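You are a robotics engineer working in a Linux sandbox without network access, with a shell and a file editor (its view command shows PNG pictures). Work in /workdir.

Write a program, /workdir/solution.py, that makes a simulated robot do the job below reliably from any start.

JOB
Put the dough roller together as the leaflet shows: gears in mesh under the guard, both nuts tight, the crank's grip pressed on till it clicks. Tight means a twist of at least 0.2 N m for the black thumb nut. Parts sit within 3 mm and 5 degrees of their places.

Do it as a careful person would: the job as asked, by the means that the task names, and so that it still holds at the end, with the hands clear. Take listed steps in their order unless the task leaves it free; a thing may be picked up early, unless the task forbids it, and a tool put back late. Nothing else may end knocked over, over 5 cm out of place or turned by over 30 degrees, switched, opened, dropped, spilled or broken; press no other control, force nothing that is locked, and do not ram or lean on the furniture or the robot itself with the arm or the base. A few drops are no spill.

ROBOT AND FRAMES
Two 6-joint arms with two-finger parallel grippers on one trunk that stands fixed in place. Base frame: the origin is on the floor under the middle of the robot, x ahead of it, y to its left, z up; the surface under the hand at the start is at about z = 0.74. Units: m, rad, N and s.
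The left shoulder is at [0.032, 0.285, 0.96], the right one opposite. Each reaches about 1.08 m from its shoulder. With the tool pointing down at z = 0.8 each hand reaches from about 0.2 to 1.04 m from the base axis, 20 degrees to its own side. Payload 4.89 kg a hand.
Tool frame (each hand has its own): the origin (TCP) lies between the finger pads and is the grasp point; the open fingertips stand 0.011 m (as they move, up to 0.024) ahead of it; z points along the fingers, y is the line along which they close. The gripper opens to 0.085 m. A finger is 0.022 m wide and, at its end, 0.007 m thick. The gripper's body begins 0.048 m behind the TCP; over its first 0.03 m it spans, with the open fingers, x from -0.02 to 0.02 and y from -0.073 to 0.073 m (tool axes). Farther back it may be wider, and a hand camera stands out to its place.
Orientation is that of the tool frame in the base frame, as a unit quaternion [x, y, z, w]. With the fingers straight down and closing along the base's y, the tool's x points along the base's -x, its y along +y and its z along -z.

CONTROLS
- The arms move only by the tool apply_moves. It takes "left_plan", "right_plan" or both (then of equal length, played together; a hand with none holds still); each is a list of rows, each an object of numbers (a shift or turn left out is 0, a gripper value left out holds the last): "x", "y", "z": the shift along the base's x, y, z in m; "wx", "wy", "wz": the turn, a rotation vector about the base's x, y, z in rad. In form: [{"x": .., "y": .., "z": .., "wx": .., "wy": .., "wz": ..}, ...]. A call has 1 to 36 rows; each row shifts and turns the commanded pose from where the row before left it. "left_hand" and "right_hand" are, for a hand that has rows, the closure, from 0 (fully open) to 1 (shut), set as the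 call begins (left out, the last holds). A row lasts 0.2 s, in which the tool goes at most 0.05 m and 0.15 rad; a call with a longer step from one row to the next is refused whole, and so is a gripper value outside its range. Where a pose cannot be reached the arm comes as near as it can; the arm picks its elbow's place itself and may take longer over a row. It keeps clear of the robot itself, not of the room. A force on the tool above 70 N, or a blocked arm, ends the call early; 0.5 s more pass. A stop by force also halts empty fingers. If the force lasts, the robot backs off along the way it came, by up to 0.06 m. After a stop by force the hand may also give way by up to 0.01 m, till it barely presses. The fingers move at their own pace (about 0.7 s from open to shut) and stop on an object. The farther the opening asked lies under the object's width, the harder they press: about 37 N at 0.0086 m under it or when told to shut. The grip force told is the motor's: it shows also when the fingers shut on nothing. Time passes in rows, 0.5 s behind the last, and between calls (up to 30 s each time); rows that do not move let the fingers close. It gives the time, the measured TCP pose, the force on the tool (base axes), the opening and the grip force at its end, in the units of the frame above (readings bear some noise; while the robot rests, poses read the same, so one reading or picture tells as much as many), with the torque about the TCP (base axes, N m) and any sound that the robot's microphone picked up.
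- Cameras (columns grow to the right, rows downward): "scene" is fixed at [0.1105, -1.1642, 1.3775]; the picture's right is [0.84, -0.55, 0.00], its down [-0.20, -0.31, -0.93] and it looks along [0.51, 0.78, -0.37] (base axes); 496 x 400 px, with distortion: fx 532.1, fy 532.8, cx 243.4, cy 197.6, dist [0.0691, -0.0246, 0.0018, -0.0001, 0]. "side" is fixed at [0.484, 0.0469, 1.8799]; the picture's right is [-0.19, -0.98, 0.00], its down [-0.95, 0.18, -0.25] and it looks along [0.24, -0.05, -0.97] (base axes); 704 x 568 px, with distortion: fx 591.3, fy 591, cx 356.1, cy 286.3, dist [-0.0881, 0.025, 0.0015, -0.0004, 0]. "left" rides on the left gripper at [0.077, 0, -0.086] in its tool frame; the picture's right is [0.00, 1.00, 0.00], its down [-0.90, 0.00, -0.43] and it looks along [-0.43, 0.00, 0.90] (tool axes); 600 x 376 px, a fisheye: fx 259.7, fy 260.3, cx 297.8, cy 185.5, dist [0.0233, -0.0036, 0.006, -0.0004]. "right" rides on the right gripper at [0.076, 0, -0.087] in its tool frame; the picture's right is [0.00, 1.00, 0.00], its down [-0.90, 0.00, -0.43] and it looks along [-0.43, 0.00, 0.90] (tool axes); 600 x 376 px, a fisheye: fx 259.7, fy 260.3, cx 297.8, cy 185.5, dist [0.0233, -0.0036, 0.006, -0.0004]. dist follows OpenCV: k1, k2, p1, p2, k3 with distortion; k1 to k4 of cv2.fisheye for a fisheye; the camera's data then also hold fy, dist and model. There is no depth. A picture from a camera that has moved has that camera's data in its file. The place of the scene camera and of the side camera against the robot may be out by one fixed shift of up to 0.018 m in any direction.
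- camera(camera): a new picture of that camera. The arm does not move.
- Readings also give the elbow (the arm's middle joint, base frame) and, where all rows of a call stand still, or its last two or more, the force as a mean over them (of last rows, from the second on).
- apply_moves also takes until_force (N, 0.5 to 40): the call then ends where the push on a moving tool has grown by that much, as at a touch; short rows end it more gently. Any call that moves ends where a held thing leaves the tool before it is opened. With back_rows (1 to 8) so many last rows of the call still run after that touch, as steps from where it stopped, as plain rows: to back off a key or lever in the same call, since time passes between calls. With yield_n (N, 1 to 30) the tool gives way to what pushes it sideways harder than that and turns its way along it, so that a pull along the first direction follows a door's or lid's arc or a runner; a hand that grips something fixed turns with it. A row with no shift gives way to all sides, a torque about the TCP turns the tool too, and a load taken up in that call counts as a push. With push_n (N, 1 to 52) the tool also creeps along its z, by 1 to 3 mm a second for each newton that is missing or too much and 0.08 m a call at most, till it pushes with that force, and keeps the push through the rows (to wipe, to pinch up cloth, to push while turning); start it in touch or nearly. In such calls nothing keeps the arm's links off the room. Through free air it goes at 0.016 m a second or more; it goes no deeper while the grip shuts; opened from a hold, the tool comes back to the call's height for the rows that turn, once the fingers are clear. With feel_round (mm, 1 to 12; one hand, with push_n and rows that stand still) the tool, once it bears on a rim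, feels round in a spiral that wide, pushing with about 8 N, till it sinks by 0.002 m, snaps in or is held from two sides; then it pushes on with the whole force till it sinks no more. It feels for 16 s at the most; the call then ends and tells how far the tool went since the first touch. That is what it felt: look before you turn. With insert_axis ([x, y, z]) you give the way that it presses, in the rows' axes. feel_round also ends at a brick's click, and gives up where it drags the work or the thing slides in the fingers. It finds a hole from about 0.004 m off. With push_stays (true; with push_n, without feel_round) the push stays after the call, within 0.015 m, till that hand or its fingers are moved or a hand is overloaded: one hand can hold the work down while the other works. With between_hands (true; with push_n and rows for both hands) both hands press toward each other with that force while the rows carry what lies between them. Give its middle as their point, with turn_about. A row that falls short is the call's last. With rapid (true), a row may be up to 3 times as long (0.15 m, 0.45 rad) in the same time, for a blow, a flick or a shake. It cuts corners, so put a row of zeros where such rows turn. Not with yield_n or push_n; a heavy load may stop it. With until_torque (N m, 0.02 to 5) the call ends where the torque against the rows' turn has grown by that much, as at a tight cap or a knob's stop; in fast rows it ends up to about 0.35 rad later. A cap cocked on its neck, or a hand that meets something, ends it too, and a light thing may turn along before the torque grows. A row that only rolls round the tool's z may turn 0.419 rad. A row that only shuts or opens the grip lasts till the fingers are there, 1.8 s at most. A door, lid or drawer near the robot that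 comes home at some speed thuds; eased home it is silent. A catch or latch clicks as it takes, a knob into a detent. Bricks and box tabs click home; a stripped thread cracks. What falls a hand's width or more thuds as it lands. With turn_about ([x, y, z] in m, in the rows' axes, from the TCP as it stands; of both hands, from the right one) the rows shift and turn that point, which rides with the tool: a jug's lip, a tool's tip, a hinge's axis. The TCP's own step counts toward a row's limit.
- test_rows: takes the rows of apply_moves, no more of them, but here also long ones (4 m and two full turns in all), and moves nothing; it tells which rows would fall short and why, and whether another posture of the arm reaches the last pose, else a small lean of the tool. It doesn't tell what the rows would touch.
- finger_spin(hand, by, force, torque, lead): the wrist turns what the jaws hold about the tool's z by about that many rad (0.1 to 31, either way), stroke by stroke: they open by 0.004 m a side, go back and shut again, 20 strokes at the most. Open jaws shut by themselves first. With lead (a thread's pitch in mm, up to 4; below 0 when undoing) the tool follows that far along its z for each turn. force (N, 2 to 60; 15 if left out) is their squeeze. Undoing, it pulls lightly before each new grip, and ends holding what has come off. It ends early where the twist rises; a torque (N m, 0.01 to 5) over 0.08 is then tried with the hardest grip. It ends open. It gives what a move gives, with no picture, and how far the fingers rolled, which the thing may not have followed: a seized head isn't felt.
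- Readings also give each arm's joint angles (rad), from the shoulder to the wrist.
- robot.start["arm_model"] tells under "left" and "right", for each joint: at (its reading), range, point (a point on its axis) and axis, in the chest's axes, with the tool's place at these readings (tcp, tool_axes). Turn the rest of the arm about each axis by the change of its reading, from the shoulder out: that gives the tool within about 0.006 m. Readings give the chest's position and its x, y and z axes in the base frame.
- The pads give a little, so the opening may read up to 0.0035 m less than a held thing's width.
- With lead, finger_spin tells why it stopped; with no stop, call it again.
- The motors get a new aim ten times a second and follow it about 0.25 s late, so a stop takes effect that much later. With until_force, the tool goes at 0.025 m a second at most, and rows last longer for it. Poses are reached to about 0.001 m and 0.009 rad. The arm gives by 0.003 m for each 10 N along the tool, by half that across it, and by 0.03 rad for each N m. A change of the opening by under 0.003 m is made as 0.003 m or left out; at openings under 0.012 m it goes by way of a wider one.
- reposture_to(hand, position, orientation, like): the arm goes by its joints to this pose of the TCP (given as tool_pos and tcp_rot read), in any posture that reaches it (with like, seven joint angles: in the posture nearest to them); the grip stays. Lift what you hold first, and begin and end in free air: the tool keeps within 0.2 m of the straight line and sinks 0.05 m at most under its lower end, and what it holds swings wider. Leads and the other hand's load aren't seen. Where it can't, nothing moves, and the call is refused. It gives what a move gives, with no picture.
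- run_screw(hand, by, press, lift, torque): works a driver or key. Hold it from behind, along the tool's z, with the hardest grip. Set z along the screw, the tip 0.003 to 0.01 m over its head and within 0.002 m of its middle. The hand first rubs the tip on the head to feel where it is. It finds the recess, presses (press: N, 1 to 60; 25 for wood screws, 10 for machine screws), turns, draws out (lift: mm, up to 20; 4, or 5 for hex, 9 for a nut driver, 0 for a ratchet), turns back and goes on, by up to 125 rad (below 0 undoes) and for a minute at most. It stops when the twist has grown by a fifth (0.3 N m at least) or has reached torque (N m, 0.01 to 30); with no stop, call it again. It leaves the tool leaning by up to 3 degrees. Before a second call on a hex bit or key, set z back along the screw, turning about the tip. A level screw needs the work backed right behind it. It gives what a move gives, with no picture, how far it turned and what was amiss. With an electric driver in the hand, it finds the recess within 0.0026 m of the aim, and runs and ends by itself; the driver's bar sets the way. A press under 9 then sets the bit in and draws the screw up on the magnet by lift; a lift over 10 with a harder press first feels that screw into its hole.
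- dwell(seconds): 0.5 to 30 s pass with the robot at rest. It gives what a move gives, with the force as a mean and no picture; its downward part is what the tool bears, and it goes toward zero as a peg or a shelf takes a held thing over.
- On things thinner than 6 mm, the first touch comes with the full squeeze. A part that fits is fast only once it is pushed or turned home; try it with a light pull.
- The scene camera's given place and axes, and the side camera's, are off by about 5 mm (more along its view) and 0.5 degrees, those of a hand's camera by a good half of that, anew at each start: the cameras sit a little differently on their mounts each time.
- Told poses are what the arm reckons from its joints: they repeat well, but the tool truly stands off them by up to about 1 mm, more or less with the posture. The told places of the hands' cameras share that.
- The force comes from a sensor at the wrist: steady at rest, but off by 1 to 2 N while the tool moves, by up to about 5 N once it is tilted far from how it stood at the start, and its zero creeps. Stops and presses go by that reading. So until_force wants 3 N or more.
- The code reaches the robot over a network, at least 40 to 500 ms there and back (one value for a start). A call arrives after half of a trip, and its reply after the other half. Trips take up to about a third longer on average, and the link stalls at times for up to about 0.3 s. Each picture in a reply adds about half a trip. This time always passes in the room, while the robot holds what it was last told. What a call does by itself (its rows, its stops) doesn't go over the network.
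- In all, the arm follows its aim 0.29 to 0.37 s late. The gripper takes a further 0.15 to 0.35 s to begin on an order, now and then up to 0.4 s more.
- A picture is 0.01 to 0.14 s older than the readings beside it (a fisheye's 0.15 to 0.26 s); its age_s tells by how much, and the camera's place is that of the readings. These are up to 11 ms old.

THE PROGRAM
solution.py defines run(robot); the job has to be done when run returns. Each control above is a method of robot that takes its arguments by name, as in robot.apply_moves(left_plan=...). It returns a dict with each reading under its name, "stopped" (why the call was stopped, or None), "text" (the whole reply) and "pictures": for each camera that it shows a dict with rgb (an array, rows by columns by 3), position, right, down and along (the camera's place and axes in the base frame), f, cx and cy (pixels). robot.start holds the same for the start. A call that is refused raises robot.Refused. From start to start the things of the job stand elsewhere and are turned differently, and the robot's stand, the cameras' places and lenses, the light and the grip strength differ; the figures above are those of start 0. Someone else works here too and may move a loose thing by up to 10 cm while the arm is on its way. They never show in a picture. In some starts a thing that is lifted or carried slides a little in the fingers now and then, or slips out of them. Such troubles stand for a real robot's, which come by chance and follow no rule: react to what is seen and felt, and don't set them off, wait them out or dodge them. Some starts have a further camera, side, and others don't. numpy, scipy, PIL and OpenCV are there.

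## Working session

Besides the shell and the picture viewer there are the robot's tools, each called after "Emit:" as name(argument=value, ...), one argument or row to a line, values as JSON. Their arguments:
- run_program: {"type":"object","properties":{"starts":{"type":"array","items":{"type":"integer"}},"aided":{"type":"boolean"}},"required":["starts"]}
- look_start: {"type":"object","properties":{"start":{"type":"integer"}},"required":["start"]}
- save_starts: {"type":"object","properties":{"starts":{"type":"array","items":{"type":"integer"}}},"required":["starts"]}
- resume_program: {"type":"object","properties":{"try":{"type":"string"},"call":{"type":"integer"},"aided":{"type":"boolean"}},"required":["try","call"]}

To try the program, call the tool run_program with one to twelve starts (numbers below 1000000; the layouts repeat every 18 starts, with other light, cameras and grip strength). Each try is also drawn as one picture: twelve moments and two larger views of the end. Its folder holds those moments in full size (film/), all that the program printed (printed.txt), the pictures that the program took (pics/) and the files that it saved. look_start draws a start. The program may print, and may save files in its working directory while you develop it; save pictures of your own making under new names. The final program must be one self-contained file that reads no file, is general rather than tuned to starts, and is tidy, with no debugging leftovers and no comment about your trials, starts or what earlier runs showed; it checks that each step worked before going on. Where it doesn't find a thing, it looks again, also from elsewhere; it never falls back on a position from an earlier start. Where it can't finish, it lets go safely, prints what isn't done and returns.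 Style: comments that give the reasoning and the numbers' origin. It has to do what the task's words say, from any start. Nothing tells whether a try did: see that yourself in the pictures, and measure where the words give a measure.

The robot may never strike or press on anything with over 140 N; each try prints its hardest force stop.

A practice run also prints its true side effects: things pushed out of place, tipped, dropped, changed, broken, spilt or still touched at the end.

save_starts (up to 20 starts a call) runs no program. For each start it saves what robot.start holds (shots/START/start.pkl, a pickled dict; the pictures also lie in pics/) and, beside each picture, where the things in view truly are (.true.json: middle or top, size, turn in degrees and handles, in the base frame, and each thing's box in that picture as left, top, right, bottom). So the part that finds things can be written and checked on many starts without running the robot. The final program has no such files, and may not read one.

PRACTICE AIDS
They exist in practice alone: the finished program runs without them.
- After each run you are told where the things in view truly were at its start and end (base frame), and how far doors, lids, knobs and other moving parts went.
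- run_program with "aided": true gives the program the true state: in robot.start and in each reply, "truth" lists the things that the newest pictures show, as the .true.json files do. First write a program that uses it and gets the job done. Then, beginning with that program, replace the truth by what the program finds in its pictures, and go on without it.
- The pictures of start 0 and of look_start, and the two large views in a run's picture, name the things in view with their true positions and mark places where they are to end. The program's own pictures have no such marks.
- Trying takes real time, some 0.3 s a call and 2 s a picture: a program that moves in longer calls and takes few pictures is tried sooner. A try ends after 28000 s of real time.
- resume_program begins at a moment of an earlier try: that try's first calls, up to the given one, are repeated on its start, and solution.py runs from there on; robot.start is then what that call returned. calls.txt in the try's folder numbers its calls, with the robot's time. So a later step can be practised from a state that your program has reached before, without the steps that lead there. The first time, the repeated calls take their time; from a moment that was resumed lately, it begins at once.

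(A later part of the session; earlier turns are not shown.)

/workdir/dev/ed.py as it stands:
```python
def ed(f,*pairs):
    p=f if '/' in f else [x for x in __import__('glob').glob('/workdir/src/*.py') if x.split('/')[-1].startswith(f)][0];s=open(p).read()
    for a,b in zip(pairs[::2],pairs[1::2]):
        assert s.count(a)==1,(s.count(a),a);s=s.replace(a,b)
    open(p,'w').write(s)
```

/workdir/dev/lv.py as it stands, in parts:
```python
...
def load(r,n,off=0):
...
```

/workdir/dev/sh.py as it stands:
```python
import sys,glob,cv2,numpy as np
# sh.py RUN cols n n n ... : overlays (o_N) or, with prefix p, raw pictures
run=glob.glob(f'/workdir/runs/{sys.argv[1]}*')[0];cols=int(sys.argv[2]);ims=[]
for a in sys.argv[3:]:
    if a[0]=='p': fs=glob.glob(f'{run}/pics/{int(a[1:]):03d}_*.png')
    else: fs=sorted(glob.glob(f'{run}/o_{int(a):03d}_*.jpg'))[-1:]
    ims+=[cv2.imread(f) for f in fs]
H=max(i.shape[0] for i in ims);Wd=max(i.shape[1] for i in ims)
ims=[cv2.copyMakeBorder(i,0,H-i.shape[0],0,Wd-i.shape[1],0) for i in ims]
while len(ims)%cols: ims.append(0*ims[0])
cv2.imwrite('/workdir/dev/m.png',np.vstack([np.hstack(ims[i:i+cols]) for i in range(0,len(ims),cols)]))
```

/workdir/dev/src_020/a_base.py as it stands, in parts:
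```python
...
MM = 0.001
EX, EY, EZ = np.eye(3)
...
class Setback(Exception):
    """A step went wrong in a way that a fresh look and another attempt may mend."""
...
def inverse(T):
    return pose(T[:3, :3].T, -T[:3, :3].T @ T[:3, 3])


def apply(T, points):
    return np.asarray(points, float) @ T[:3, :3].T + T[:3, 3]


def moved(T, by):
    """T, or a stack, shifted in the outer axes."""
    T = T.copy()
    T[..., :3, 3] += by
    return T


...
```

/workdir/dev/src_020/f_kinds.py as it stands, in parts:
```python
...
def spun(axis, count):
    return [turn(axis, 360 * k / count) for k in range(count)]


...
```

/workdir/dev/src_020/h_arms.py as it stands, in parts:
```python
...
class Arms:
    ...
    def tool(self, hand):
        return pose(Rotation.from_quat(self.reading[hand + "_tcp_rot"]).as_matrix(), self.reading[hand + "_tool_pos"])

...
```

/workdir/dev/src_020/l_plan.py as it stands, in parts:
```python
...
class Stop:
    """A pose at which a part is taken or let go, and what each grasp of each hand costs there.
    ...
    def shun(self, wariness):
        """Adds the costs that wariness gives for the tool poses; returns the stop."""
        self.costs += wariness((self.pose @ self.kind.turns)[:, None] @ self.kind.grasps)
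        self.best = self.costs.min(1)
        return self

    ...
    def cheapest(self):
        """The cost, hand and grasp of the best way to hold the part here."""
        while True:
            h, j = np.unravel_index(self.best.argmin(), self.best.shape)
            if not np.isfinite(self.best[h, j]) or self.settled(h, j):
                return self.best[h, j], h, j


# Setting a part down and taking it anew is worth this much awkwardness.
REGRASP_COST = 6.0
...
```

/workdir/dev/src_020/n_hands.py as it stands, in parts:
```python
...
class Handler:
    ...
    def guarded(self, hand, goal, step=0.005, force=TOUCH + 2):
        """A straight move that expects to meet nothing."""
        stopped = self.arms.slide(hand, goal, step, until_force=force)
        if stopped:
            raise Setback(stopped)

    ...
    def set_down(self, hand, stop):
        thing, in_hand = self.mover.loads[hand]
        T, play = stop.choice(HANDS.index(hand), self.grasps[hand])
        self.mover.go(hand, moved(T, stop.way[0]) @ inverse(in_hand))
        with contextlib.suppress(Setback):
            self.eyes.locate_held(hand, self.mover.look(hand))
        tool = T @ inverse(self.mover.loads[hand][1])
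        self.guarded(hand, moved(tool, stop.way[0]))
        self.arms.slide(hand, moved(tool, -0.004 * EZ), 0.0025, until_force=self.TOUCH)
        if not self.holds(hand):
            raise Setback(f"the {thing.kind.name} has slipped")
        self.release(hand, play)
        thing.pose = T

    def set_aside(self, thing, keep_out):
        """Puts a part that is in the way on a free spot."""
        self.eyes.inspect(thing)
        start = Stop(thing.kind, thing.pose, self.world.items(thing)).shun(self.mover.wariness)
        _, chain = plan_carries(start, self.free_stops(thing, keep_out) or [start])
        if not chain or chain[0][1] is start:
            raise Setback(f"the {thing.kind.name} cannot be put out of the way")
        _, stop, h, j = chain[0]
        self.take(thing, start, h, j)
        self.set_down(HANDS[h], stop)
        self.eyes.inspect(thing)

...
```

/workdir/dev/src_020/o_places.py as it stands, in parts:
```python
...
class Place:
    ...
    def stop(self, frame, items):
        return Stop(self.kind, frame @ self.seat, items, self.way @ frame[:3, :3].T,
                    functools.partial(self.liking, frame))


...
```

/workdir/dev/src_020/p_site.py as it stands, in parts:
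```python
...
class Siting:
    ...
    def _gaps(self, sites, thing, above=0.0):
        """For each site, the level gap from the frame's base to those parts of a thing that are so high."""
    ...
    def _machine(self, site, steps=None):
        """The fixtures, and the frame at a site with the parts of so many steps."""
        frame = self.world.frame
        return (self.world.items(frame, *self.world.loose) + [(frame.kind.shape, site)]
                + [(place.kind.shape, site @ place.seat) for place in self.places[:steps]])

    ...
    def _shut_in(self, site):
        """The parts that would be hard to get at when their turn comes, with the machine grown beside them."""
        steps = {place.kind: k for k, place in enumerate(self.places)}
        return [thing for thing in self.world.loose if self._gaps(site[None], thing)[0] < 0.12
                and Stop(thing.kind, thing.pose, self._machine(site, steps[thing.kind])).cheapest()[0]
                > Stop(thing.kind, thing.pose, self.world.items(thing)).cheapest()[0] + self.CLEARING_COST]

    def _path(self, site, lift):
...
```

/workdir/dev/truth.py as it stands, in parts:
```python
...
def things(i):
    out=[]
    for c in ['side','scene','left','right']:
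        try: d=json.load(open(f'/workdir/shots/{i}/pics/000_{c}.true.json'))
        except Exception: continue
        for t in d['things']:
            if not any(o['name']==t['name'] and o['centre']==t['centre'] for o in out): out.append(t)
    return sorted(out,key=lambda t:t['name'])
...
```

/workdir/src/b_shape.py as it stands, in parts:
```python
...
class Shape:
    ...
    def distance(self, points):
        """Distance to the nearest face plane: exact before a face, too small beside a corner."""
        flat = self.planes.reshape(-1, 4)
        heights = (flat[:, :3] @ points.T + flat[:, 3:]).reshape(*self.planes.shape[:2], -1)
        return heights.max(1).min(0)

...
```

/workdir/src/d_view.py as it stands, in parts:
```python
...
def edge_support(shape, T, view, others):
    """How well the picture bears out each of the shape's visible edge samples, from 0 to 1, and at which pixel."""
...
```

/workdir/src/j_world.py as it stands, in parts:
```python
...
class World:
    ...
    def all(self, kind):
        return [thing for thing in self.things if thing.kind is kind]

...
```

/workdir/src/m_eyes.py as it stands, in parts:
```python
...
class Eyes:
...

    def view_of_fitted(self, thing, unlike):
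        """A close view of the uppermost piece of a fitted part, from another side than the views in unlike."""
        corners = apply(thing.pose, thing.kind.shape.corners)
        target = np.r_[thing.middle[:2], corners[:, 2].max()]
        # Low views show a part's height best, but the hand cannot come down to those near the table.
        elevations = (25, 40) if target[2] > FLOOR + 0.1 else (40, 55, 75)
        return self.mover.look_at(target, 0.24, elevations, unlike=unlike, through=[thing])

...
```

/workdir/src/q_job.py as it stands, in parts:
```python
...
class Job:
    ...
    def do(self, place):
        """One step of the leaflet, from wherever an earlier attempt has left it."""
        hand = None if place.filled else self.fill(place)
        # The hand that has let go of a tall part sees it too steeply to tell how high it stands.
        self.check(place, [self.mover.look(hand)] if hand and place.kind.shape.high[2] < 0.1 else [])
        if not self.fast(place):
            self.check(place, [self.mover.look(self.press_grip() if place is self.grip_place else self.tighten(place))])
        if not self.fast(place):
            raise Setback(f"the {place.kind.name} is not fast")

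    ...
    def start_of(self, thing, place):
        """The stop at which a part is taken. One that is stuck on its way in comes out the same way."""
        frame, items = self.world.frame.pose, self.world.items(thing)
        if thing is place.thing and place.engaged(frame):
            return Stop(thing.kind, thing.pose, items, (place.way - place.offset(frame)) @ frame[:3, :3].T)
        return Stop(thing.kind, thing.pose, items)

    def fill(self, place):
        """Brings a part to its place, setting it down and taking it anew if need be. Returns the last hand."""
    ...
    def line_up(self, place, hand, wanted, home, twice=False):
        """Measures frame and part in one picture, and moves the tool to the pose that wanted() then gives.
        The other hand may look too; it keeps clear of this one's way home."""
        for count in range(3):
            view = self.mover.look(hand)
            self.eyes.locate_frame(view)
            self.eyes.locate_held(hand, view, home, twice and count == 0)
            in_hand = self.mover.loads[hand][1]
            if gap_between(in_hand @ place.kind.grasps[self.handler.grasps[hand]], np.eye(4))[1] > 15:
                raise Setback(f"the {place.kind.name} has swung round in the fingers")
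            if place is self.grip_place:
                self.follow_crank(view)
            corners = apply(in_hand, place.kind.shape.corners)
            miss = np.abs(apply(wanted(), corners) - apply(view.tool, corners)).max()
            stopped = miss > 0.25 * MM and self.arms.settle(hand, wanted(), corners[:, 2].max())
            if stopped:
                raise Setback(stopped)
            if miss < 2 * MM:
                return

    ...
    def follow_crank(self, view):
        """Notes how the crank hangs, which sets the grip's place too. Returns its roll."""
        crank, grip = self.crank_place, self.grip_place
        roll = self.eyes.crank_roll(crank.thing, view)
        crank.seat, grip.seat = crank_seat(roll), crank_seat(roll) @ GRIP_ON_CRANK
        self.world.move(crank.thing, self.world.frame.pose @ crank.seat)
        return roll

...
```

View /workdir/dev/m.png

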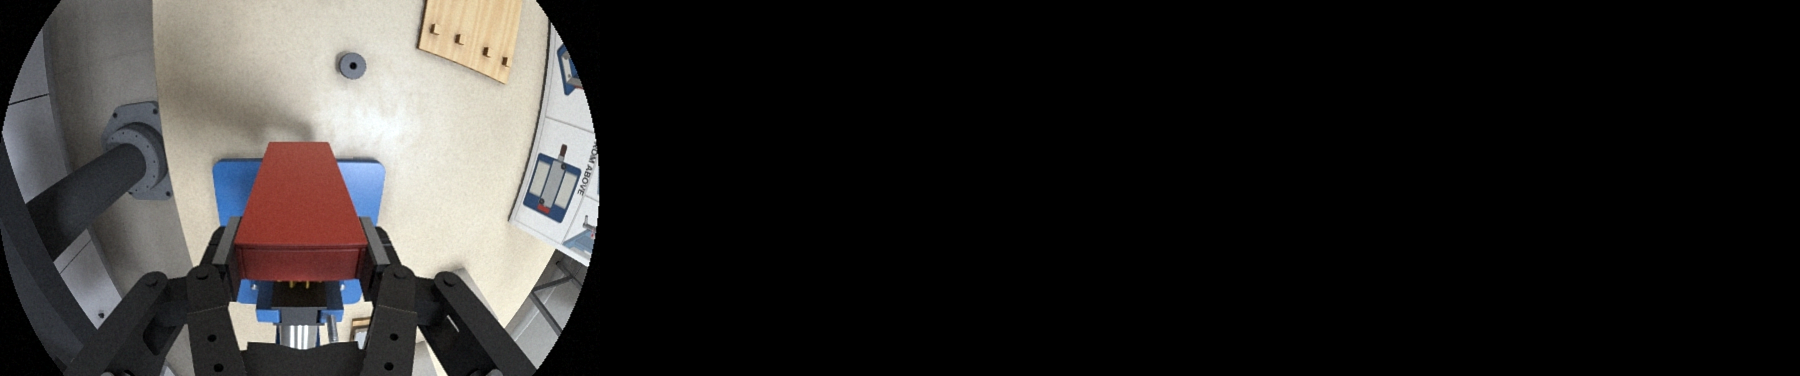

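```bash
cd /workdir; cat dev/lv.py; python3 dev/sh.py 021_start30 2 398 418 423 427; cat runs/021_start30/calls.txt | sed -n 398,404p | cut -c1-250
```

```text
exec(open('/workdir/dev/core.py').read())
import sys,os
from PIL import Image
K=Kinds();KN={k.name:k for k in vars(K).values() if isinstance(k,Kind)}
def rundir(r): return glob.glob(f'/workdir/runs/{r}')[0] if glob.glob(f'/workdir/runs/{r}') else glob.glob(f'/workdir/runs/{r}*')[0]
def load(r,n,off=0):
    d=rundir(r);hand,tool,op,st=pickle.load(open(f'{d}/v_{n:03d}.pkl','rb'))
    vs=sorted(int(f.split('_')[-1][:-4]) for f in glob.glob(d+'/v_*.pkl'));ps=sorted((f for f in glob.glob(d+'/pics/*t.json') if '/000_' not in f and 'true' not in f),key=lambda f:int(f.split('/')[-1].split('_')[0]))
    f=ps[len(ps)-len(vs)+vs.index(n)];p=json.load(open(f));p['rgb']=np.array(Image.open(f[:-4]+'png').convert('RGB'))
    v=View(hand,p,st['mounts'],tool,op);v.tag=str(n);v.n=n
    W=World.__new__(World);W.kinds=K;W.things=[];W.unseen=[];W.bounds=st['bounds']
    for nm,T,seat,f in st['things']:
        t=Thing(KN[nm],T);t.seat=seat;W.things.append(t)
    v.known=W.items();v.load=st['loads'][hand] and (W.things[st['loads'][hand][0]],st['loads'][hand][1])
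    return v,W

def raw(r,*ns,cols=3):
    ims=[]
    for n in ns:
        im=np.ascontiguousarray(load(r,n)[0].rgb[...,::-1]);cv2.putText(im,str(n),(5,18),0,.6,(0,255,255),2);ims.append(im)
    sheet(ims,min(cols,len(ims)))
def tw(A,B,ax=None):
    ax=A[:3,:3] if ax is None else ax
    return twist_between(A,B)@np.kron(np.eye(2),ax)*[1e3,1e3,1e3,57.3,57.3,57.3]
398 1318.3 s camera
399 1320.4 s apply_moves
400 1323.8 s apply_moves
401 1326.6 s apply_moves
402 1330.2 s apply_moves
403 1332.8 s apply_moves
404 1336.0 s apply_moves
```

View /workdir/dev/m.png

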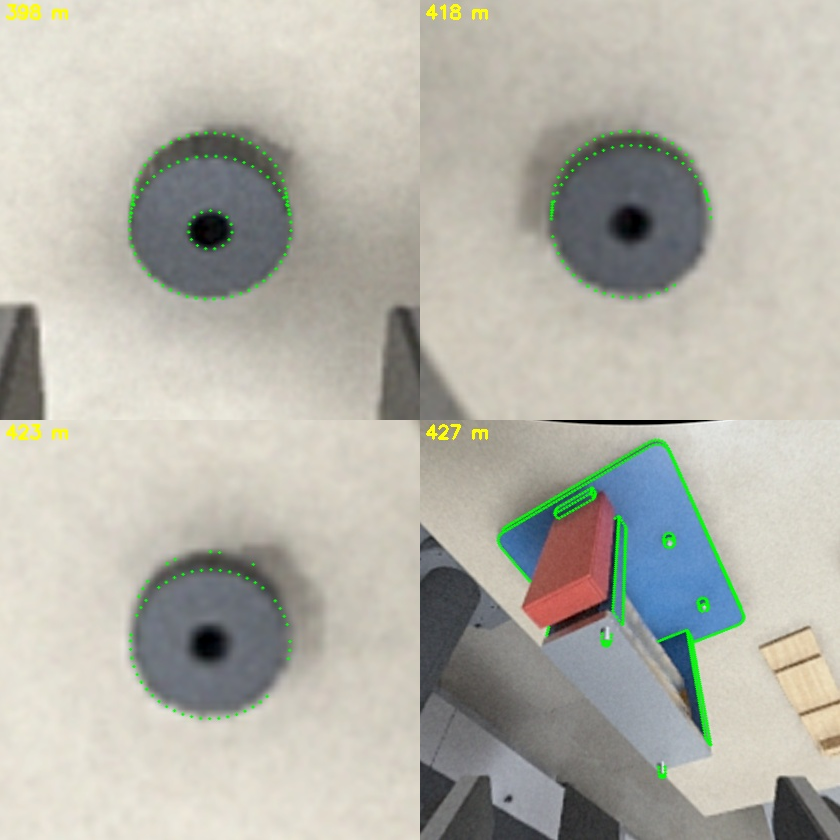

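```bash
cd /workdir/dev; cat > t9.py <<'EOF'
from lv import *
np.set_printoptions(precision=3,suppress=True,linewidth=200)
for n in (398,406,408,418):
    v,W=load('021_start30',n)
    print(n,v.name,v.tool[:3,3],[(t.kind.name,t.middle) for t in W.things if t.kind.name in('thumb nut','frame')])
print(W.bounds)
EOF
python3 t9.py; cat debug.py | head -150
```

```text
398 left [0.74  0.315 0.814] [('frame', array([0.686, 0.103, 0.834])), ('thumb nut', array([0.578, 0.438, 0.747])), ('thumb nut', array([0.74 , 0.315, 0.747]))]
406 left [0.636 0.106 1.086] [('frame', array([0.686, 0.103, 0.834])), ('thumb nut', array([0.578, 0.438, 0.747])), ('thumb nut', array([0.739, 0.31 , 0.747]))]
408 left [0.686 0.224 1.061] [('frame', array([0.686, 0.103, 0.834])), ('thumb nut', array([0.578, 0.438, 0.747])), ('thumb nut', array([0.739, 0.31 , 0.747]))]
418 left [0.579 0.441 0.914] [('frame', array([0.688, 0.102, 0.833])), ('thumb nut', array([0.578, 0.438, 0.747])), ('thumb nut', array([0.578, 0.438, 0.747]))]
[[-0.992 -0.129  0.551]
 [-0.318 -0.948 -0.182]
 [ 0.901 -0.434 -1.039]
 [-0.404  0.915 -0.18 ]
 [ 1.    -0.002 -1.21 ]
 [ 0.999 -0.054 -1.202]
 [ 0.186 -0.983 -0.519]
 [ 0.374 -0.928 -0.669]
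 [ 0.325 -0.946 -0.626]
 [-0.994  0.109  0.514]
 [-0.992  0.127  0.505]
 [-0.707  0.707  0.087]
 [-0.966  0.259  0.432]
 [ 0.002  1.    -0.54 ]
 [-0.036  0.999 -0.5  ]
 [ 0.012 -1.    -0.403]
 [ 0.11  -0.994 -0.463]]


# ---- development harness ----
import pickle, time, os, traceback
np.set_printoptions(precision=2, suppress=True, linewidth=200)
_LOG = open('log.txt', 'w'); _N = [0]; _J = []
def L(*a):
    print(f'[{_N[0]}]', *a, file=_LOG); _LOG.flush()
def _tw(A, B, axes=np.eye(3)):
    t = twist_between(A, B); return f'{t[:3] @ axes * 1e3} {np.degrees(t[3:] @ axes)}'
def _overlay(v, items, target=None, span=None, N=420, others=(), gamma=.75):
    eye = v.camera[:3, 3]
    if target is None: target = apply(items[0][1], items[0][0].middle)
    if span is None: span = max(items[0][0].radius * 2.3, .07)
    d = unit(target - eye); up = -v.camera[:3, 1]
    r = unit(np.cross(d, up)); dn = np.cross(d, r); g = (np.arange(N) - N / 2 + .5) * span / N
    uv = v.project(target + g[None, :, None] * r + g[:, None, None] * dn).astype(np.float32)
    im = cv2.remap(v.rgb, uv[..., 0], uv[..., 1], cv2.INTER_CUBIC); im = np.ascontiguousarray((255 * (im / 255.) ** gamma).astype(np.uint8)[..., ::-1])
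    for k, (sh, T) in enumerate(items):
        P, _ = v.visible_edges(sh, T, [o for o in list(items) + list(others) if o[1] is not T]); Y = apply(T, P) - eye
        s = np.linalg.norm(target - eye) / np.maximum(Y @ d, 1e-3); q = np.c_[(Y @ r) * s, (Y @ dn) * s] * N / span + N / 2 - .5
        for x in q[(np.abs(q) < 2 * N).all(1)]: cv2.circle(im, tuple(int(a) for a in x * 16), 15, [(0, 255, 0), (255, 0, 255)][min(k, 1)], -1, cv2.LINE_AA, 4)
    return im
def _shot(tag, v, thing):
    W = _J[0].world
    im = _overlay(v, [(thing.kind.shape, thing.pose), (W.frame.kind.shape, W.frame.pose)][:1 + (thing is not W.frame)], others=W.items(thing, W.frame))
    cv2.putText(im, f'{v.n} {tag}', (5, 18), 0, .6, (0, 255, 255), 2); cv2.imwrite(f'o_{v.n:03d}_{tag}.jpg', im)
class _Proxy:
    def __init__(s, robot): s.r = robot; s.Refused = robot.Refused; s.start = robot.start
    def __getattr__(s, name):
        f = getattr(s.r, name)
        def g(**k):
            try: r = f(**k)
            except s.Refused as e:
                L('REFUSED', name, e); raise
            _N[0] += 1
            if name != 'camera':
                hs = [h for h in HANDS if h + '_plan' in k or k.get('hand') == h]
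                opts = {a: b for a, b in k.items() if not a.endswith('_plan')}
                if opts or r['stopped'] or r.get('heard'):
                    L('   .', name[:5], len(k.get(hs[0] + '_plan', ())) if hs else '', opts, f"t={r['clock']}", *[f"F{np.array(r[h + '_wrist_force'])} M{np.array(r[h + '_moment'])} w{r[h + '_grip_width']*1e3:.1f}" for h in hs], (r['stopped'] or '')[:160], r.get('heard') or '')
                if name != 'apply_moves' or 'push_n' in k: L('   TEXT', [x for x in r['text'].split('\n') if x[:4] not in ('left', 'righ', 'ches', 'cloc')])
            return r
        return g
def _wrap(cls, name):
    def deco(w):
        f = getattr(cls, name); setattr(cls, name, lambda *a, **k: w(f, *a, **k))
    return deco
_Q = [0, 0]; _judge = judge
def judge(*a):
    _Q[:] = _judge(*a); return tuple(_Q)
_refine = refine
def refine(*a, **k):
    r = _refine(*a, **k); _Q[0] = r[1]; return r
@_wrap(Arms, 'look')
def _(f, s, hand, known):
    v = f(s, hand, known); v.n = _N[0]
    pickle.dump((hand, v.tool, v.opening, _state()), open(f'v_{v.n:03d}.pkl', 'wb'))
    return v
@_wrap(Arms, 'settle')
def _(f, s, hand, goal, *a, **k):
    n = _N[0]; r = f(s, hand, goal, *a, **k); L('  settle', _N[0] - n, _tw(goal, s.tool(hand))); return r
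@_wrap(Eyes, 'measure')
def _(f, s, thing, views, off, *a):
    T = thing.pose; r = f(s, thing, views, off, *a); L('  measure', thing.kind.name, [v.n for v in views], r, f'q{_Q[0]/thing.kind.clarity:.2f} lead{thing.lead:.0f}', _tw(T, thing.pose)); _shot('m', views[-1], thing); return r
@_wrap(Eyes, 'locate_frame')
def _(f, s, view, *a):
    T = s.world.frame.pose
    try: return f(s, view, *a)
    finally: L('  frame', f'q{_Q[0]/s.world.frame.kind.clarity:.2f}', _tw(T, s.world.frame.pose, T[:3, :3]))
@_wrap(Eyes, 'locate_held')
def _(f, s, hand, view, *a, **k):
    thing, T = s.mover.loads[hand]
    try: return f(s, hand, view, *a, **k)
    finally:
        m = shift(*thing.kind.shape.middle); L('  held', f'q{_Q[0]/thing.kind.clarity:.2f}', _tw(T @ m, s.mover.loads[hand][1] @ m)); _shot('h', view, thing)
@_wrap(Eyes, '_fit_held')
def _(f, s, hand, views):
    q, T, plain = r = f(s, hand, views); thing = s.mover.loads[hand][0]; _Q[0] = q * thing.kind.clarity
    if len(views) > 1:
        old, thing.pose = thing.pose, T; _shot('s', views[1], thing); thing.pose = old
    return r
@_wrap(Handler, 'set_aside')
def _(f, s, thing, *a):
    L('SET ASIDE', thing.kind.name); return f(s, thing, *a)
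@_wrap(Eyes, 'locate_fitted')
def _(f, s, thing, view, seats):
    views = [view]; T = s.world.frame.pose @ seats[0]; q = f(s, thing, view, seats); L('  fitted', thing.kind.name, f'q{q/thing.kind.clarity:.2f}', _tw(T, thing.pose, s.world.frame.pose[:3, :3]), 'seat', (inverse(s.world.frame.pose) @ thing.pose)[:3, 3] * 1e3); _shot('f', views[-1], thing); return q
@_wrap(Eyes, 'crank_roll')
def _(f, *a):
    r = f(*a); L('  crank roll', round(r, 1)); return r
@_wrap(Eyes, 'hexagon_roll')
def _(f, *a):
    r = f(*a); L('  hexagon roll', round(r, 1)); return r
@_wrap(Eyes, 'find_again')
def _(f, s, thing):
    L('FIND AGAIN', thing.kind.name); T = thing.pose; r = f(s, thing); L('  found', _tw(T, thing.pose)); return r
@_wrap(Eyes, 'take_stock')
def _(f, s, *a):
    f(s, *a)
    for t in s.world.things: L('STOCK', t.kind.name, t.middle * 1e3, f'q{t.quality/t.kind.clarity:.2f}')
@_wrap(Handler, 'grab')
def _(f, s, hand, thing, grasp, width, play, *a, **k):
    t = thing.pose @ grasp; L(' grab', hand, thing.kind.name, f'lean{np.degrees(np.arccos(-t[2, 2] * .99999)):.0f} w{width*1e3:.1f} play{play*1e3:.0f}', apply(grasp, EZ * finger_lead(width)) * 1e3); return f(s, hand, thing, grasp, width, play, *a, **k)
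@_wrap(Handler, 'set_down')
def _(f, s, hand, stop):
    L(' set_down', hand, stop.pose[:3, 3] * 1e3); return f(s, hand, stop)
@_wrap(Siting, 'choose')
def _(f, s):
    t = time.process_time(); site = f(s); L('SITE', 'stay' if site is None else _tw(s.world.frame.pose, site), f'cpu{time.process_time()-t:.0f}'); return site
@_wrap(Job, 'persist')
def _(f, s, step, *a):
    def logged(*a):
        pickle.dump(_state(), open(f's_{_N[0]:03d}.pkl', 'wb'))
        L('STEP', step.__name__, getattr(a[0], 'name', '') if a else '', f"t={s.arms.reading['clock']} cpu{time.process_time():.0f}")
        try: return step(*a)
        except Setback as e:
            L('SETBACK', str(e)[:200], '<', ' '.join(x.name for x in traceback.extract_tb(e.__traceback__) if x.name not in ('_', '<lambda>', 'logged')), '>'); _S.append(str(e)[:50]); raise
    if RESUME and a and a[0].filled and s.fast(a[0]): return
    return f(s, logged, *a)
_S = []
def _state():
    J = _J[0]; W = J.world; ix = W.things.index
    return dict(things=[(t.kind.name, t.pose, t.seat, t.fallen) for t in W.things], mounts=dict(J.arms.mounts), told=J.arms.told_mounts, bounds=W.bounds, aim=dict(J.arms.aim),
                places=[(ix(p.thing) if p.thing in W.things else None, p.seat) for p in J.places], loads={h: l and (ix(l[0]), l[1]) for h, l in J.mover.loads.items()}, grasps=dict(J.handler.grasps), tight=[J.places.index(p) for p in J.tight_nuts], sounds=list(J.arms.sounds))
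def _restore(J, st):
    W = J.world; K = {k.name: k for k in vars(J.kinds).values() if isinstance(k, Kind)}; W.unseen = []; W.things = []
    for n, T, seat, fallen in st['things']:
        t = Thing(K[n], T); t.seat, t.fallen = seat, fallen; W.things.append(t)
    J.arms.mounts.update(st['mounts']); J.arms.told_mounts = st['told']; W.bounds = st['bounds']; J.arms.aim.update(st['aim']); J.handler.grasps.update(st['grasps'])
    for p, (i, seat) in zip(J.places, st['places']): p.thing, p.seat = None if i is None else W.things[i], seat
    J.tight_nuts = [J.places[k] for k in st.get('tight', (8, 9))]; J.arms.sounds = st.get('sounds', [])
    for h, l in st['loads'].items(): J.mover.loads[h] = l and (W.things[l[0]], l[1])
@_wrap(Job, '__init__')
def _(f, s, robot):
    f(s, robot); _J[:] = [s]
    if RESUME:
        _restore(s, pickle.load(open(RESUME, 'rb'))); _N[0] = int(RESUME.split('_')[-1][:-4]); s.prepare = lambda: None
        if s.world.fitted: Siting.arrange = lambda s: None
_run = run
def run(robot):
    try: _run(_Proxy(robot))
    except Exception:
        L(traceback.format_exc()); print(traceback.format_exc()[-600:])
    J = _J[0]; L('END', f"t={J.arms.reading['clock']} cpu{time.process_time():.0f}", J.arms.sounds); pickle.dump(_state(), open(f's_{_N[0]:03d}.pkl', 'wb'))
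    print('calls', _N[0], 'setbacks', _S)
RESUME = None
```

View /workdir/runs/021_start30/film.png

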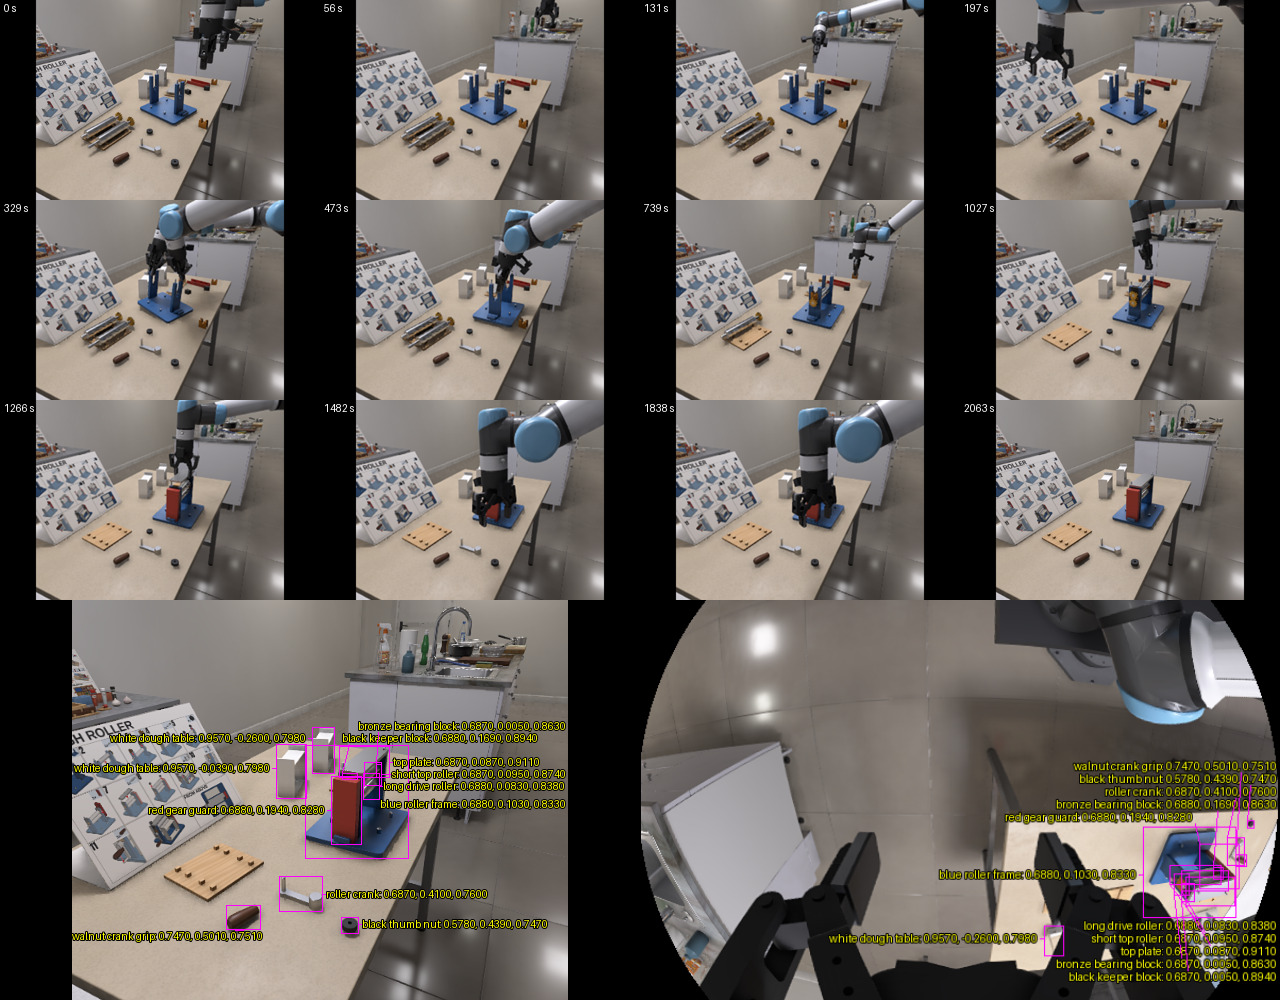

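```bash
cd /workdir; sed -n 1,133p src/e_parts.py | grep -n -A14 -E "def (crank_shape|grip_shape|nut_shape|rack_shape)|^DRIVE_AXIS|^CRANK|^HUB"; for r in runs/021_* runs/020_*; do echo -n "$r: "; grep -E "^\[[0-9]+\]   crank -?[0-9]" $r/log.txt | python3 -c "
import sys,re
o=[]
for l in sys.stdin:
    a=re.findall(r'\[([^\]]*)\]',l); w=max(map(float,a[2].split())); o.append('%.2f/%d'%(float(l.split()[-1]),w))
print(' '.join(o[:24]))"; done
```

```text
11:DRIVE_AXIS, BRONZE_FOOT, TOP_AXIS = 98.1, 104.8, 133.8
12-KEEPER_FOOT, PLATE_FOOT, NUT_FOOT = 140.8, 166.7, 174.9
13-# Where the drive roller's hexagon begins, and where the crank's hub comes to rest on it.
14-SHOULDER, HUB_FACE = -94.0, -95.0
15:CRANK_THROW, CRANK_THICKNESS, GRIP_LENGTH = 68.0, 9.0, 55.9
16-
17-
18-def notched(side, seat, top, half_width, chamfer, x0, x1):
19-    """One side of a shaft's seat: a wall with a chamfered lip and a bevel at its foot."""
20-    wall = [(6.4, seat), (half_width, seat), (half_width, top), (6.4 + chamfer, top), (6.4, top - chamfer)]
21-    bevel = [(6.4, seat), (3.0, seat), (6.4, seat + 3.4)]
22-    return [prism([(side * y, z) for y, z in section], x0, x1, "x") for section in (wall, bevel)]
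23-
24-
25-def frame_shape():
26-    solids = [prism(rounded(-97.8, 129.8, -94.9, 94.9, 11.5), 0, BASE_TOP + 0.1),
27-              box(98.6, 113.6, -23.9, 23.9, BASE_TOP + 0.1, 28.3),
28-              box(118.9, 124.2, -20, 20, BASE_TOP + 0.1, 28.3)]
29-    for s in (1, -1):
--
82:def nut_shape():
83-    return Shape([lathe([(5, 12.95), (14.4, 12.95)]), lathe([(0, 7.8), (5, 7.8)], creases=(0,))],
84-                 [ring(3.5, 14.4), ring(4.0, 0)], step=1.5)
85-
86-
87-def dough_table_shape():
88-    return Shape([box(-64.9, 64.9, -26, 26, 0, 3), box(-64.9, 64.9, -26, 26, 95.5, 98.5),
89-                  box(64.9, 68.9, -26, 26, 0, 116), box(-68.9, -64.9, -26, 26, 0, 116)],
90-                 [ring(5.4, z, (s * 45, 0)) for s in (1, -1) for z in (0, 3)], step=3)
91-
92-
93:def crank_shape():
94-    """The hub's socket opens toward -z; the arm runs along x."""
95-    return Shape([lathe([(0, 11.95), (21.8, 11.95), (22.6, 11.15)], creases=(0, 1)),
96-                  box(10, 61.5, -7, 7, 0, 8.8), lathe([(0, 9), (8.8, 9)], (CRANK_THROW, 0)),
97-                  lathe([(8.8, 4), (38.7, 4), (39.7, 3)], (CRANK_THROW, 0), creases=(0, 2))], step=1.5)
98-
99-
100:def grip_shape():
101-    """The bore opens toward -z."""
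102-    return Shape([lathe([(0, 8.95), (32, 11.45), (49.8, 11.45), (GRIP_LENGTH, 7.85)])], [ring(4.3, 0)], step=1.5)
103-
104-
105:def rack_shape():
106-    """The board under the rollers, which lie along its x."""
107-    chocks = [box(x - 5, x + 5, y - 20, y + 20, 8, 17) for x in (-50, 50) for y in (-36, 36)]
108-    return Shape([box(-75, 75, -65, 65, 0, 8)] + chocks, step=5)
109-
110-
111-def plate_board_shape():
112-    """The board under the top plate, with two battens, and a holder at its +x end."""
113-    battens = [box(x - 6, x + 6, -27, 27, 8, 15.5) for x in (-105, 15)]
114-    return Shape([box(-150, 150, -33, 33, 0, 8), box(97, 127, -23, 23, 8, 28)] + battens, step=5)
115-
116-
117-def on_leaflet(y, z, behind=0.0):
118-    """A point of the card, which leans back along +x by 30 degrees."""
119-    return (z - 5) * np.tan(np.radians(30)) + behind, y, z
runs/021_start29: 0.71/61 1.16/87 0.68/29 0.70/26 0.50/22 0.38/83 0.10/36 0.95/28 1.09/11 1.08/11
runs/021_start30: 
runs/021_start36: 0.90/66 1.14/75 0.00/-51 0.00/-46 0.03/-63 0.13/-25 0.12/-20 0.05/-74 0.07/-44
runs/021_start37: 0.68/57 0.75/91 1.34/46 0.43/-1 0.56/22 0.51/15 0.52/18 0.43/58 1.09/22 0.17/34 1.31/26 1.32/26
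runs/021_start38: 0.69/8 0.79/34 0.87/49 0.58/28 0.29/28 0.51/79 0.95/8 0.06/38 1.06/12 0.00/-1000 0.60/23 0.00/-1000
runs/021_start39: 0.64/9 0.89/42 0.87/56 0.34/8 0.40/14 0.36/13 0.32/43 0.62/60 0.19/38 0.92/16 0.93/17
runs/021_start40: 0.45/4 0.90/54 0.32/25 0.29/26 0.36/32 0.34/33 0.37/29 0.33/32 0.35/30 0.27/30 0.41/36 0.57/62 0.09/31 0.56/62 0.00/-1000 0.58/20 0.00/-1000 0.58/20
runs/021_start41: 0.67/54 0.81/99 0.83/41 0.34/16 0.30/6 0.40/23 0.43/43 0.64/56 0.26/37 0.54/-9 1.26/5 1.25/5
runs/020_start22: 0.78/31 0.89/62 0.70/39 0.41/38 0.67/62 0.29/24 0.00/-1000 0.65/24 0.00/-1000 0.64/23
runs/020_start27: 0.54/13 0.98/62 0.72/41 0.57/37 0.49/41 0.57/81 0.10/46 1.01/13 0.99/11 1.40/5
runs/020_start28: 0.59/26 0.89/59 0.45/28 0.39/26 0.70/84 0.14/22 1.00/18 1.00/18 0.00/-1000 0.80/69
runs/020_start29: 
runs/020_start30: 
runs/020_start32: 0.65/14 0.87/61 0.57/9 0.57/15 0.37/9 0.46/19 0.49/18 0.40/15 0.43/13 0.71/72 0.22/33 0.96/16 0.96/16 1.02/2 0.61/39
runs/020_start33: 0.43/9 0.73/54 0.80/26 0.52/27 0.62/78 0.11/33 0.62/5 0.62/5
runs/020_start34: 0.85/59 1.21/100 0.69/49 0.86/95 0.94/61 0.02/30 0.00/-1000 0.72/11 0.00/-1000 0.71/11
```

```bash
cd /workdir; for r in 38 41 40 37; do echo == $r; grep -E "SETBACK|SLID|FIND|found|SITE|ASIDE|END|REFUSED|STEP|set_down" runs/021_start$r/log.txt | cut -c1-150 | awk '{printf "%s | ", $0} END {print ""}' | sed 's/  */ /g; s/STEP do //g; s/cpu[0-9]*//g'; done
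```

```text
== 38
[106] STEP arrange t=322.6  | [106] SITE stay  | [106] drive roller t=322.6  | [134] bronze block at the gears' end t=417.7  | [152] HELD 1 66 106 SLID [-0.05 -0.01 2.34 0.14 -3.55 0.09] 0.79 1.0 | [155] HELD 2 121 171 SLID [-0.11 0.01 2.38 0.08 -3.14 0.05] 0.81 1.04 | [166] bronze block at the crank's end t=525.5  | [196] top roller t=610.9  | [223] keeper at the gears' end t=688.4  | [248] keeper at the crank's end t=764.5  | [263] SETBACK stopped in row 7 (right hand): the held thing left the tool; the commanded pose is now the measured one < do fill fit_in go > | [268] keeper at the crank's end t=823.9  | [268] FIND AGAIN keeper | [278] found [-69.21 -15.27 12.45] [ 99.33 -48.99 100.24] | [278] SET ASIDE guard | [289] set_down right [ 630. -220. 740.] | [291] HELD 1 542 633 SLID [-0.19 0.02 4.64 0. -0.65 0.12] 0.64 0.82 | [300] FIND AGAIN keeper | [310] found [-2.52 -1.74 -2.14] [ 8.96 -12.1 -0.18] | [317] set_down right [590. -80. 740.] | [320] HELD 1 102 133 SLID [-4.56 -0.31 13.79 0.39 20.85 0.2 ] 1.12 1.36 | [329] FIND AGAIN keeper | [339] found [ -4.45 -15.14 -25.03] [ -88.46 -156.76 0.01] | [374] guard t=1125.2  | [410] top plate t=1216.1  | [439] HELD 2 73 104 SLID [-2.05 -0. 0.53 -1.51 0.1 -0.07] 0.82 0.98 | [458] HELD 2 67 94 SLID [ 0.01 -0.08 0.6 -1.93 0.52 -0.03] 0.79 0.92 | [467] thumb nut at the gears' end t=1355.6  | [500] thumb nut at the crank's end t=1596.3  | [529] dough table t=1826.4  | [557] dough table t=1913.7  | [570] set_down left [690. 240. 740.] | [572] HELD 1 -63 180 SLID [ 4.26 -0.06 11.74 0.06 -4.86 -1.16] 0.46 1.31 | [591] HELD 1 67 126 SLID [-1.18 0.82 4.09 -0.96 0.31 -0.4 ] 1.03 1.27 | [612] crank t=2080.8  | [631] set_down left [557.47 -40. 740. ] | [653] HELD 1 1 12 SLID [ 3.61 -0.02 -1.6 -0.04 5.17 -0.21] 0.48 0.8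 | [678] HELD 2 6 47 SLID [-3.02 -1.67 3.14 1.2 1.27 2.53] 0.55 0.9 | [695] crank's grip t=2330.5  | [707] set_down left [570. 12.13 748.92] | [779] STEP review t=2586.6  | [786] END t=2610.4  ['snap'] | 
== 41
[72] STEP arrange t=217.8  | [72] SITE [0. 0. 0.] [ -0. -0. -20.]  | [102] drive roller t=346.9  | [130] bronze block at the gears' end t=438.1  | [145] SETBACK stopped in row 15 (left hand): the held thing left the tool; the commanded pose is now the measured one < do fill fit_in go > | [150] FIND AGAIN bronze block | [161] found [-96.82 -37.88 -4.13] [-91.41 6.14 -29.21] | [161] bronze block at the gears' end t=552.4  | [161] FIND AGAIN bronze block | [171] found [ 0.19 -0.01 0.19] [0.1 1.23 0.35] | [180] set_down left [750. -77.7 750.45] | [200] set_down right [750. -60. 740.] | [236] bronze block at the crank's end t=838.9  | [261] top roller t=918.7  | [293] keeper at the gears' end t=1024.6  | [319] keeper at the crank's end t=1103.7  | [343] guard t=1173.8  | [357] SETBACK stopped in row 8 (right hand): the held thing left the tool; the commanded pose is now the measured one < do fill take guarded > | [363] guard t=1235.0  | [363] FIND AGAIN guard | [375] found [ 2.91 0.21 -0.09] [ 0.36 0.5 -0.45] | [382] set_down right [ 626.5 -116.78 750.5 ] | [403] HELD 1 1043 1175 SLID [-1.7 1.13 4.73 -0.76 -4.51 0.7 ] 0.72 1.35 | [405] HELD 2 1373 1539 SLID [-1.38 -0.95 3.14 1.4 -5.03 -0.31] 0.62 1.03 | [426] top plate t=1457.1  | [452] thumb nut at the gears' end t=1524.7  | [481] thumb nut at the crank's end t=1757.8  | [510] dough table t=1987.7  | [544] dough table t=2086.2  | [577] crank t=2178.8  | [623] crank's grip t=2326.8  | [689] STEP review t=2517.1  | [696] END t=2544.7  ['snap'] | 
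== 40
[75] STEP arrange t=211.1  | [75] SITE stay  | [75] drive roller t=211.1  | [97] bronze block at the gears' end t=299.9  | [123] bronze block at the crank's end t=366.6  | [153] top roller t=441.0  | [177] keeper at the gears' end t=505.3  | [205] keeper at the crank's end t=580.5  | [231] guard t=649.6  | [264] top plate t=725.7  | [289] thumb nut at the gears' end t=780.5  | [316] thumb nut at the crank's end t=995.9  | [345] dough table t=1218.7  | [376] dough table t=1304.7  | [389] set_down right [610. -40. 740.] | [428] crank t=1445.9  | [447] set_down left [ 557.47 -100. 740. ] | [510] crank's grip t=1662.6  | [605] STEP review t=1887.4  | [615] END t=1923.4  ['snap'] | 
== 37
[72] STEP arrange t=201.0  | [72] SITE stay  | [72] drive roller t=201.0  | [96] bronze block at the gears' end t=302.2  | [122] bronze block at the crank's end t=384.6  | [152] top roller t=481.4  | [183] keeper at the gears' end t=569.1  | [208] keeper at the crank's end t=630.1  | [233] guard t=694.6  | [268] top plate t=796.1  | [290] thumb nut at the gears' end t=851.1  | [318] thumb nut at the crank's end t=1079.2  | [345] dough table t=1307.8  | [360] HELD 1 72 138 SLID [-1.17 0.03 3.26 -0.04 0.26 0.07] 1.05 1.31 | [383] dough table t=1421.0  | [416] crank t=1508.7  | [436] set_down left [470. -87.47 740. ] | [455] set_down right [ 486.26 -328.17 740. ] | [495] crank's grip t=1756.4  | [561] STEP review t=1935.0  | [569] END t=1965.2  ['snap'] | 
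```

```bash
cd /workdir/dev; cp -r ../src src_021; cat ed.py; cat > e1.py <<'EOF'
from ed import ed
ed('l_', '''# Setting a part down and taking it anew is worth this much awkwardness.''',
'''def taking_stop(thing, items):
    """The stop at which a loose part is taken: straight up, unless it has to be drawn from under something."""
    kind = thing.kind
    points = apply(thing.pose, np.r_[kind.spheres[:, :3], kind.patches[0][1]])
    near = [(shape, inverse(T)) for shape, T in items
            if np.linalg.norm(apply(T, shape.middle) - thing.middle) < shape.radius + kind.shape.radius + 0.1]

    def gaps(shifts):
        swept = (points + np.reshape(shifts, (-1, 1, 3))).reshape(-1, 3)
        return np.array([shape.distance(apply(into, swept)).min() for shape, into in near])

    # It may pass as close as it lies, but no closer.
    least, rise = np.minimum(gaps(np.zeros(3)) - MM, 2 * MM), np.linspace(0.004, 0.08, 20)[:, None] * EZ
    if (gaps(rise) < least).any():
        for side in (reach * S[:3, 0] for reach in (0.025, 0.05) for S in spun(EZ, 12)):
            if (gaps(np.r_[np.linspace(0, side, 12) + MM * EZ, side + rise]) >= least).all():
                return Stop(kind, thing.pose, items, [side + Stop.RUN_IN * EZ, side + MM * EZ])
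    return Stop(kind, thing.pose, items)


# Setting a part down and taking it anew is worth this much awkwardness.''')
ed('n_', '''        start = Stop(thing.kind, thing.pose, self.world.items(thing)).shun(self.mover.wariness)''',
'''        start = taking_stop(thing, self.world.items(thing)).shun(self.mover.wariness)''',
'''        self.guarded(hand, moved(tool, stop.way[0]))
''', '''        for by in stop.way:
            self.guarded(hand, moved(tool, by))
''')
ed('p_', '''        return [thing for thing in self.world.loose if self._gaps(site[None], thing)[0] < 0.12
                and Stop(thing.kind, thing.pose, self._machine(site, steps[thing.kind])).cheapest()[0]
                > Stop(thing.kind, thing.pose, self.world.items(thing)).cheapest()[0] + self.CLEARING_COST]
''', '''
        def hard(thing):
            now, then = (taking_stop(thing, items)
                         for items in (self.world.items(thing), self._machine(site, steps[thing.kind])))
            return len(then.way) > 1 or then.cheapest()[0] > now.cheapest()[0] + self.CLEARING_COST

        return [thing for thing in self.world.loose if self._gaps(site[None], thing)[0] < 0.12 and hard(thing)]
''')
ed('q_', '''        return Stop(thing.kind, thing.pose, items)
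''', '''        return taking_stop(thing, items)
''',
'''        hand = None if place.filled else self.fill(place)
''', '''        if place is self.grip_place and place.thing is not None:
            # The crank sits loosely on its hexagon, so a failed attempt with the grip may have taken it off.
            self.do(self.crank_place)
        hand = None if place.filled else self.fill(place)
''',
'''                self.follow_crank(view)
            corners''', '''                self.follow_crank(view)
                if self.eyes.refutes(view, self.crank_place.thing):
                    raise Setback("the crank is not on its shaft")
            corners''')
ed('m_', '''    def view_of_fitted(self''', '''    def refutes(self, view, thing):
        """Whether many edges that the view ought to show of a thing are missing."""
        support = edge_support(thing.kind.shape, thing.pose, view, self.world.items(thing))[0]
        return (support - 0.4).sum() < -30

    def view_of_fitted(self''')
ed('j_', '''        things = []
        for _, thing in sorted(ranked, key=lambda pair: -pair[0]):
            if all(np.linalg.norm(thing.middle - better.middle) > 0.02 for better in things):
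                things.append(thing)
        return things''', '''        things, twins = [], [thing for thing in self.things if thing not in without and thing.kind.like(kind)]
        for _, thing in sorted(ranked, key=lambda pair: -pair[0]):
            if all(np.linalg.norm(thing.middle - other.middle) > 0.02 for other in things + twins):
                things.append(thing)
        return things''')
EOF
grep -n "def edge_support" -A22 ../src/d_view.py
```

```text
def ed(f,*pairs):
    p=f if '/' in f else [x for x in __import__('glob').glob('/workdir/src/*.py') if x.split('/')[-1].startswith(f)][0];s=open(p).read()
    for a,b in zip(pairs[::2],pairs[1::2]):
        assert s.count(a)==1,(s.count(a),a);s=s.replace(a,b)
    open(p,'w').write(s)
199:def edge_support(shape, T, view, others):
200-    """How well the picture bears out each of the shape's visible edge samples, from 0 to 1, and at which pixel."""
201-    points, tangents = view.visible_edges(shape, T, others)
202-    if not len(points):
203-        return np.zeros(0), np.zeros((0, 2))
204-    pixels, normals, _ = view.edge_frames(apply(T, points), tangents @ T[:3, :3].T)
205-    offsets, strength = view.find_edges(pixels, normals, 2.5)
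206-    support = strength / (1 + (offsets / 1.1) ** 4)
207-    return support, pixels + normals * (offsets * (support > 0.3))[:, None]
```

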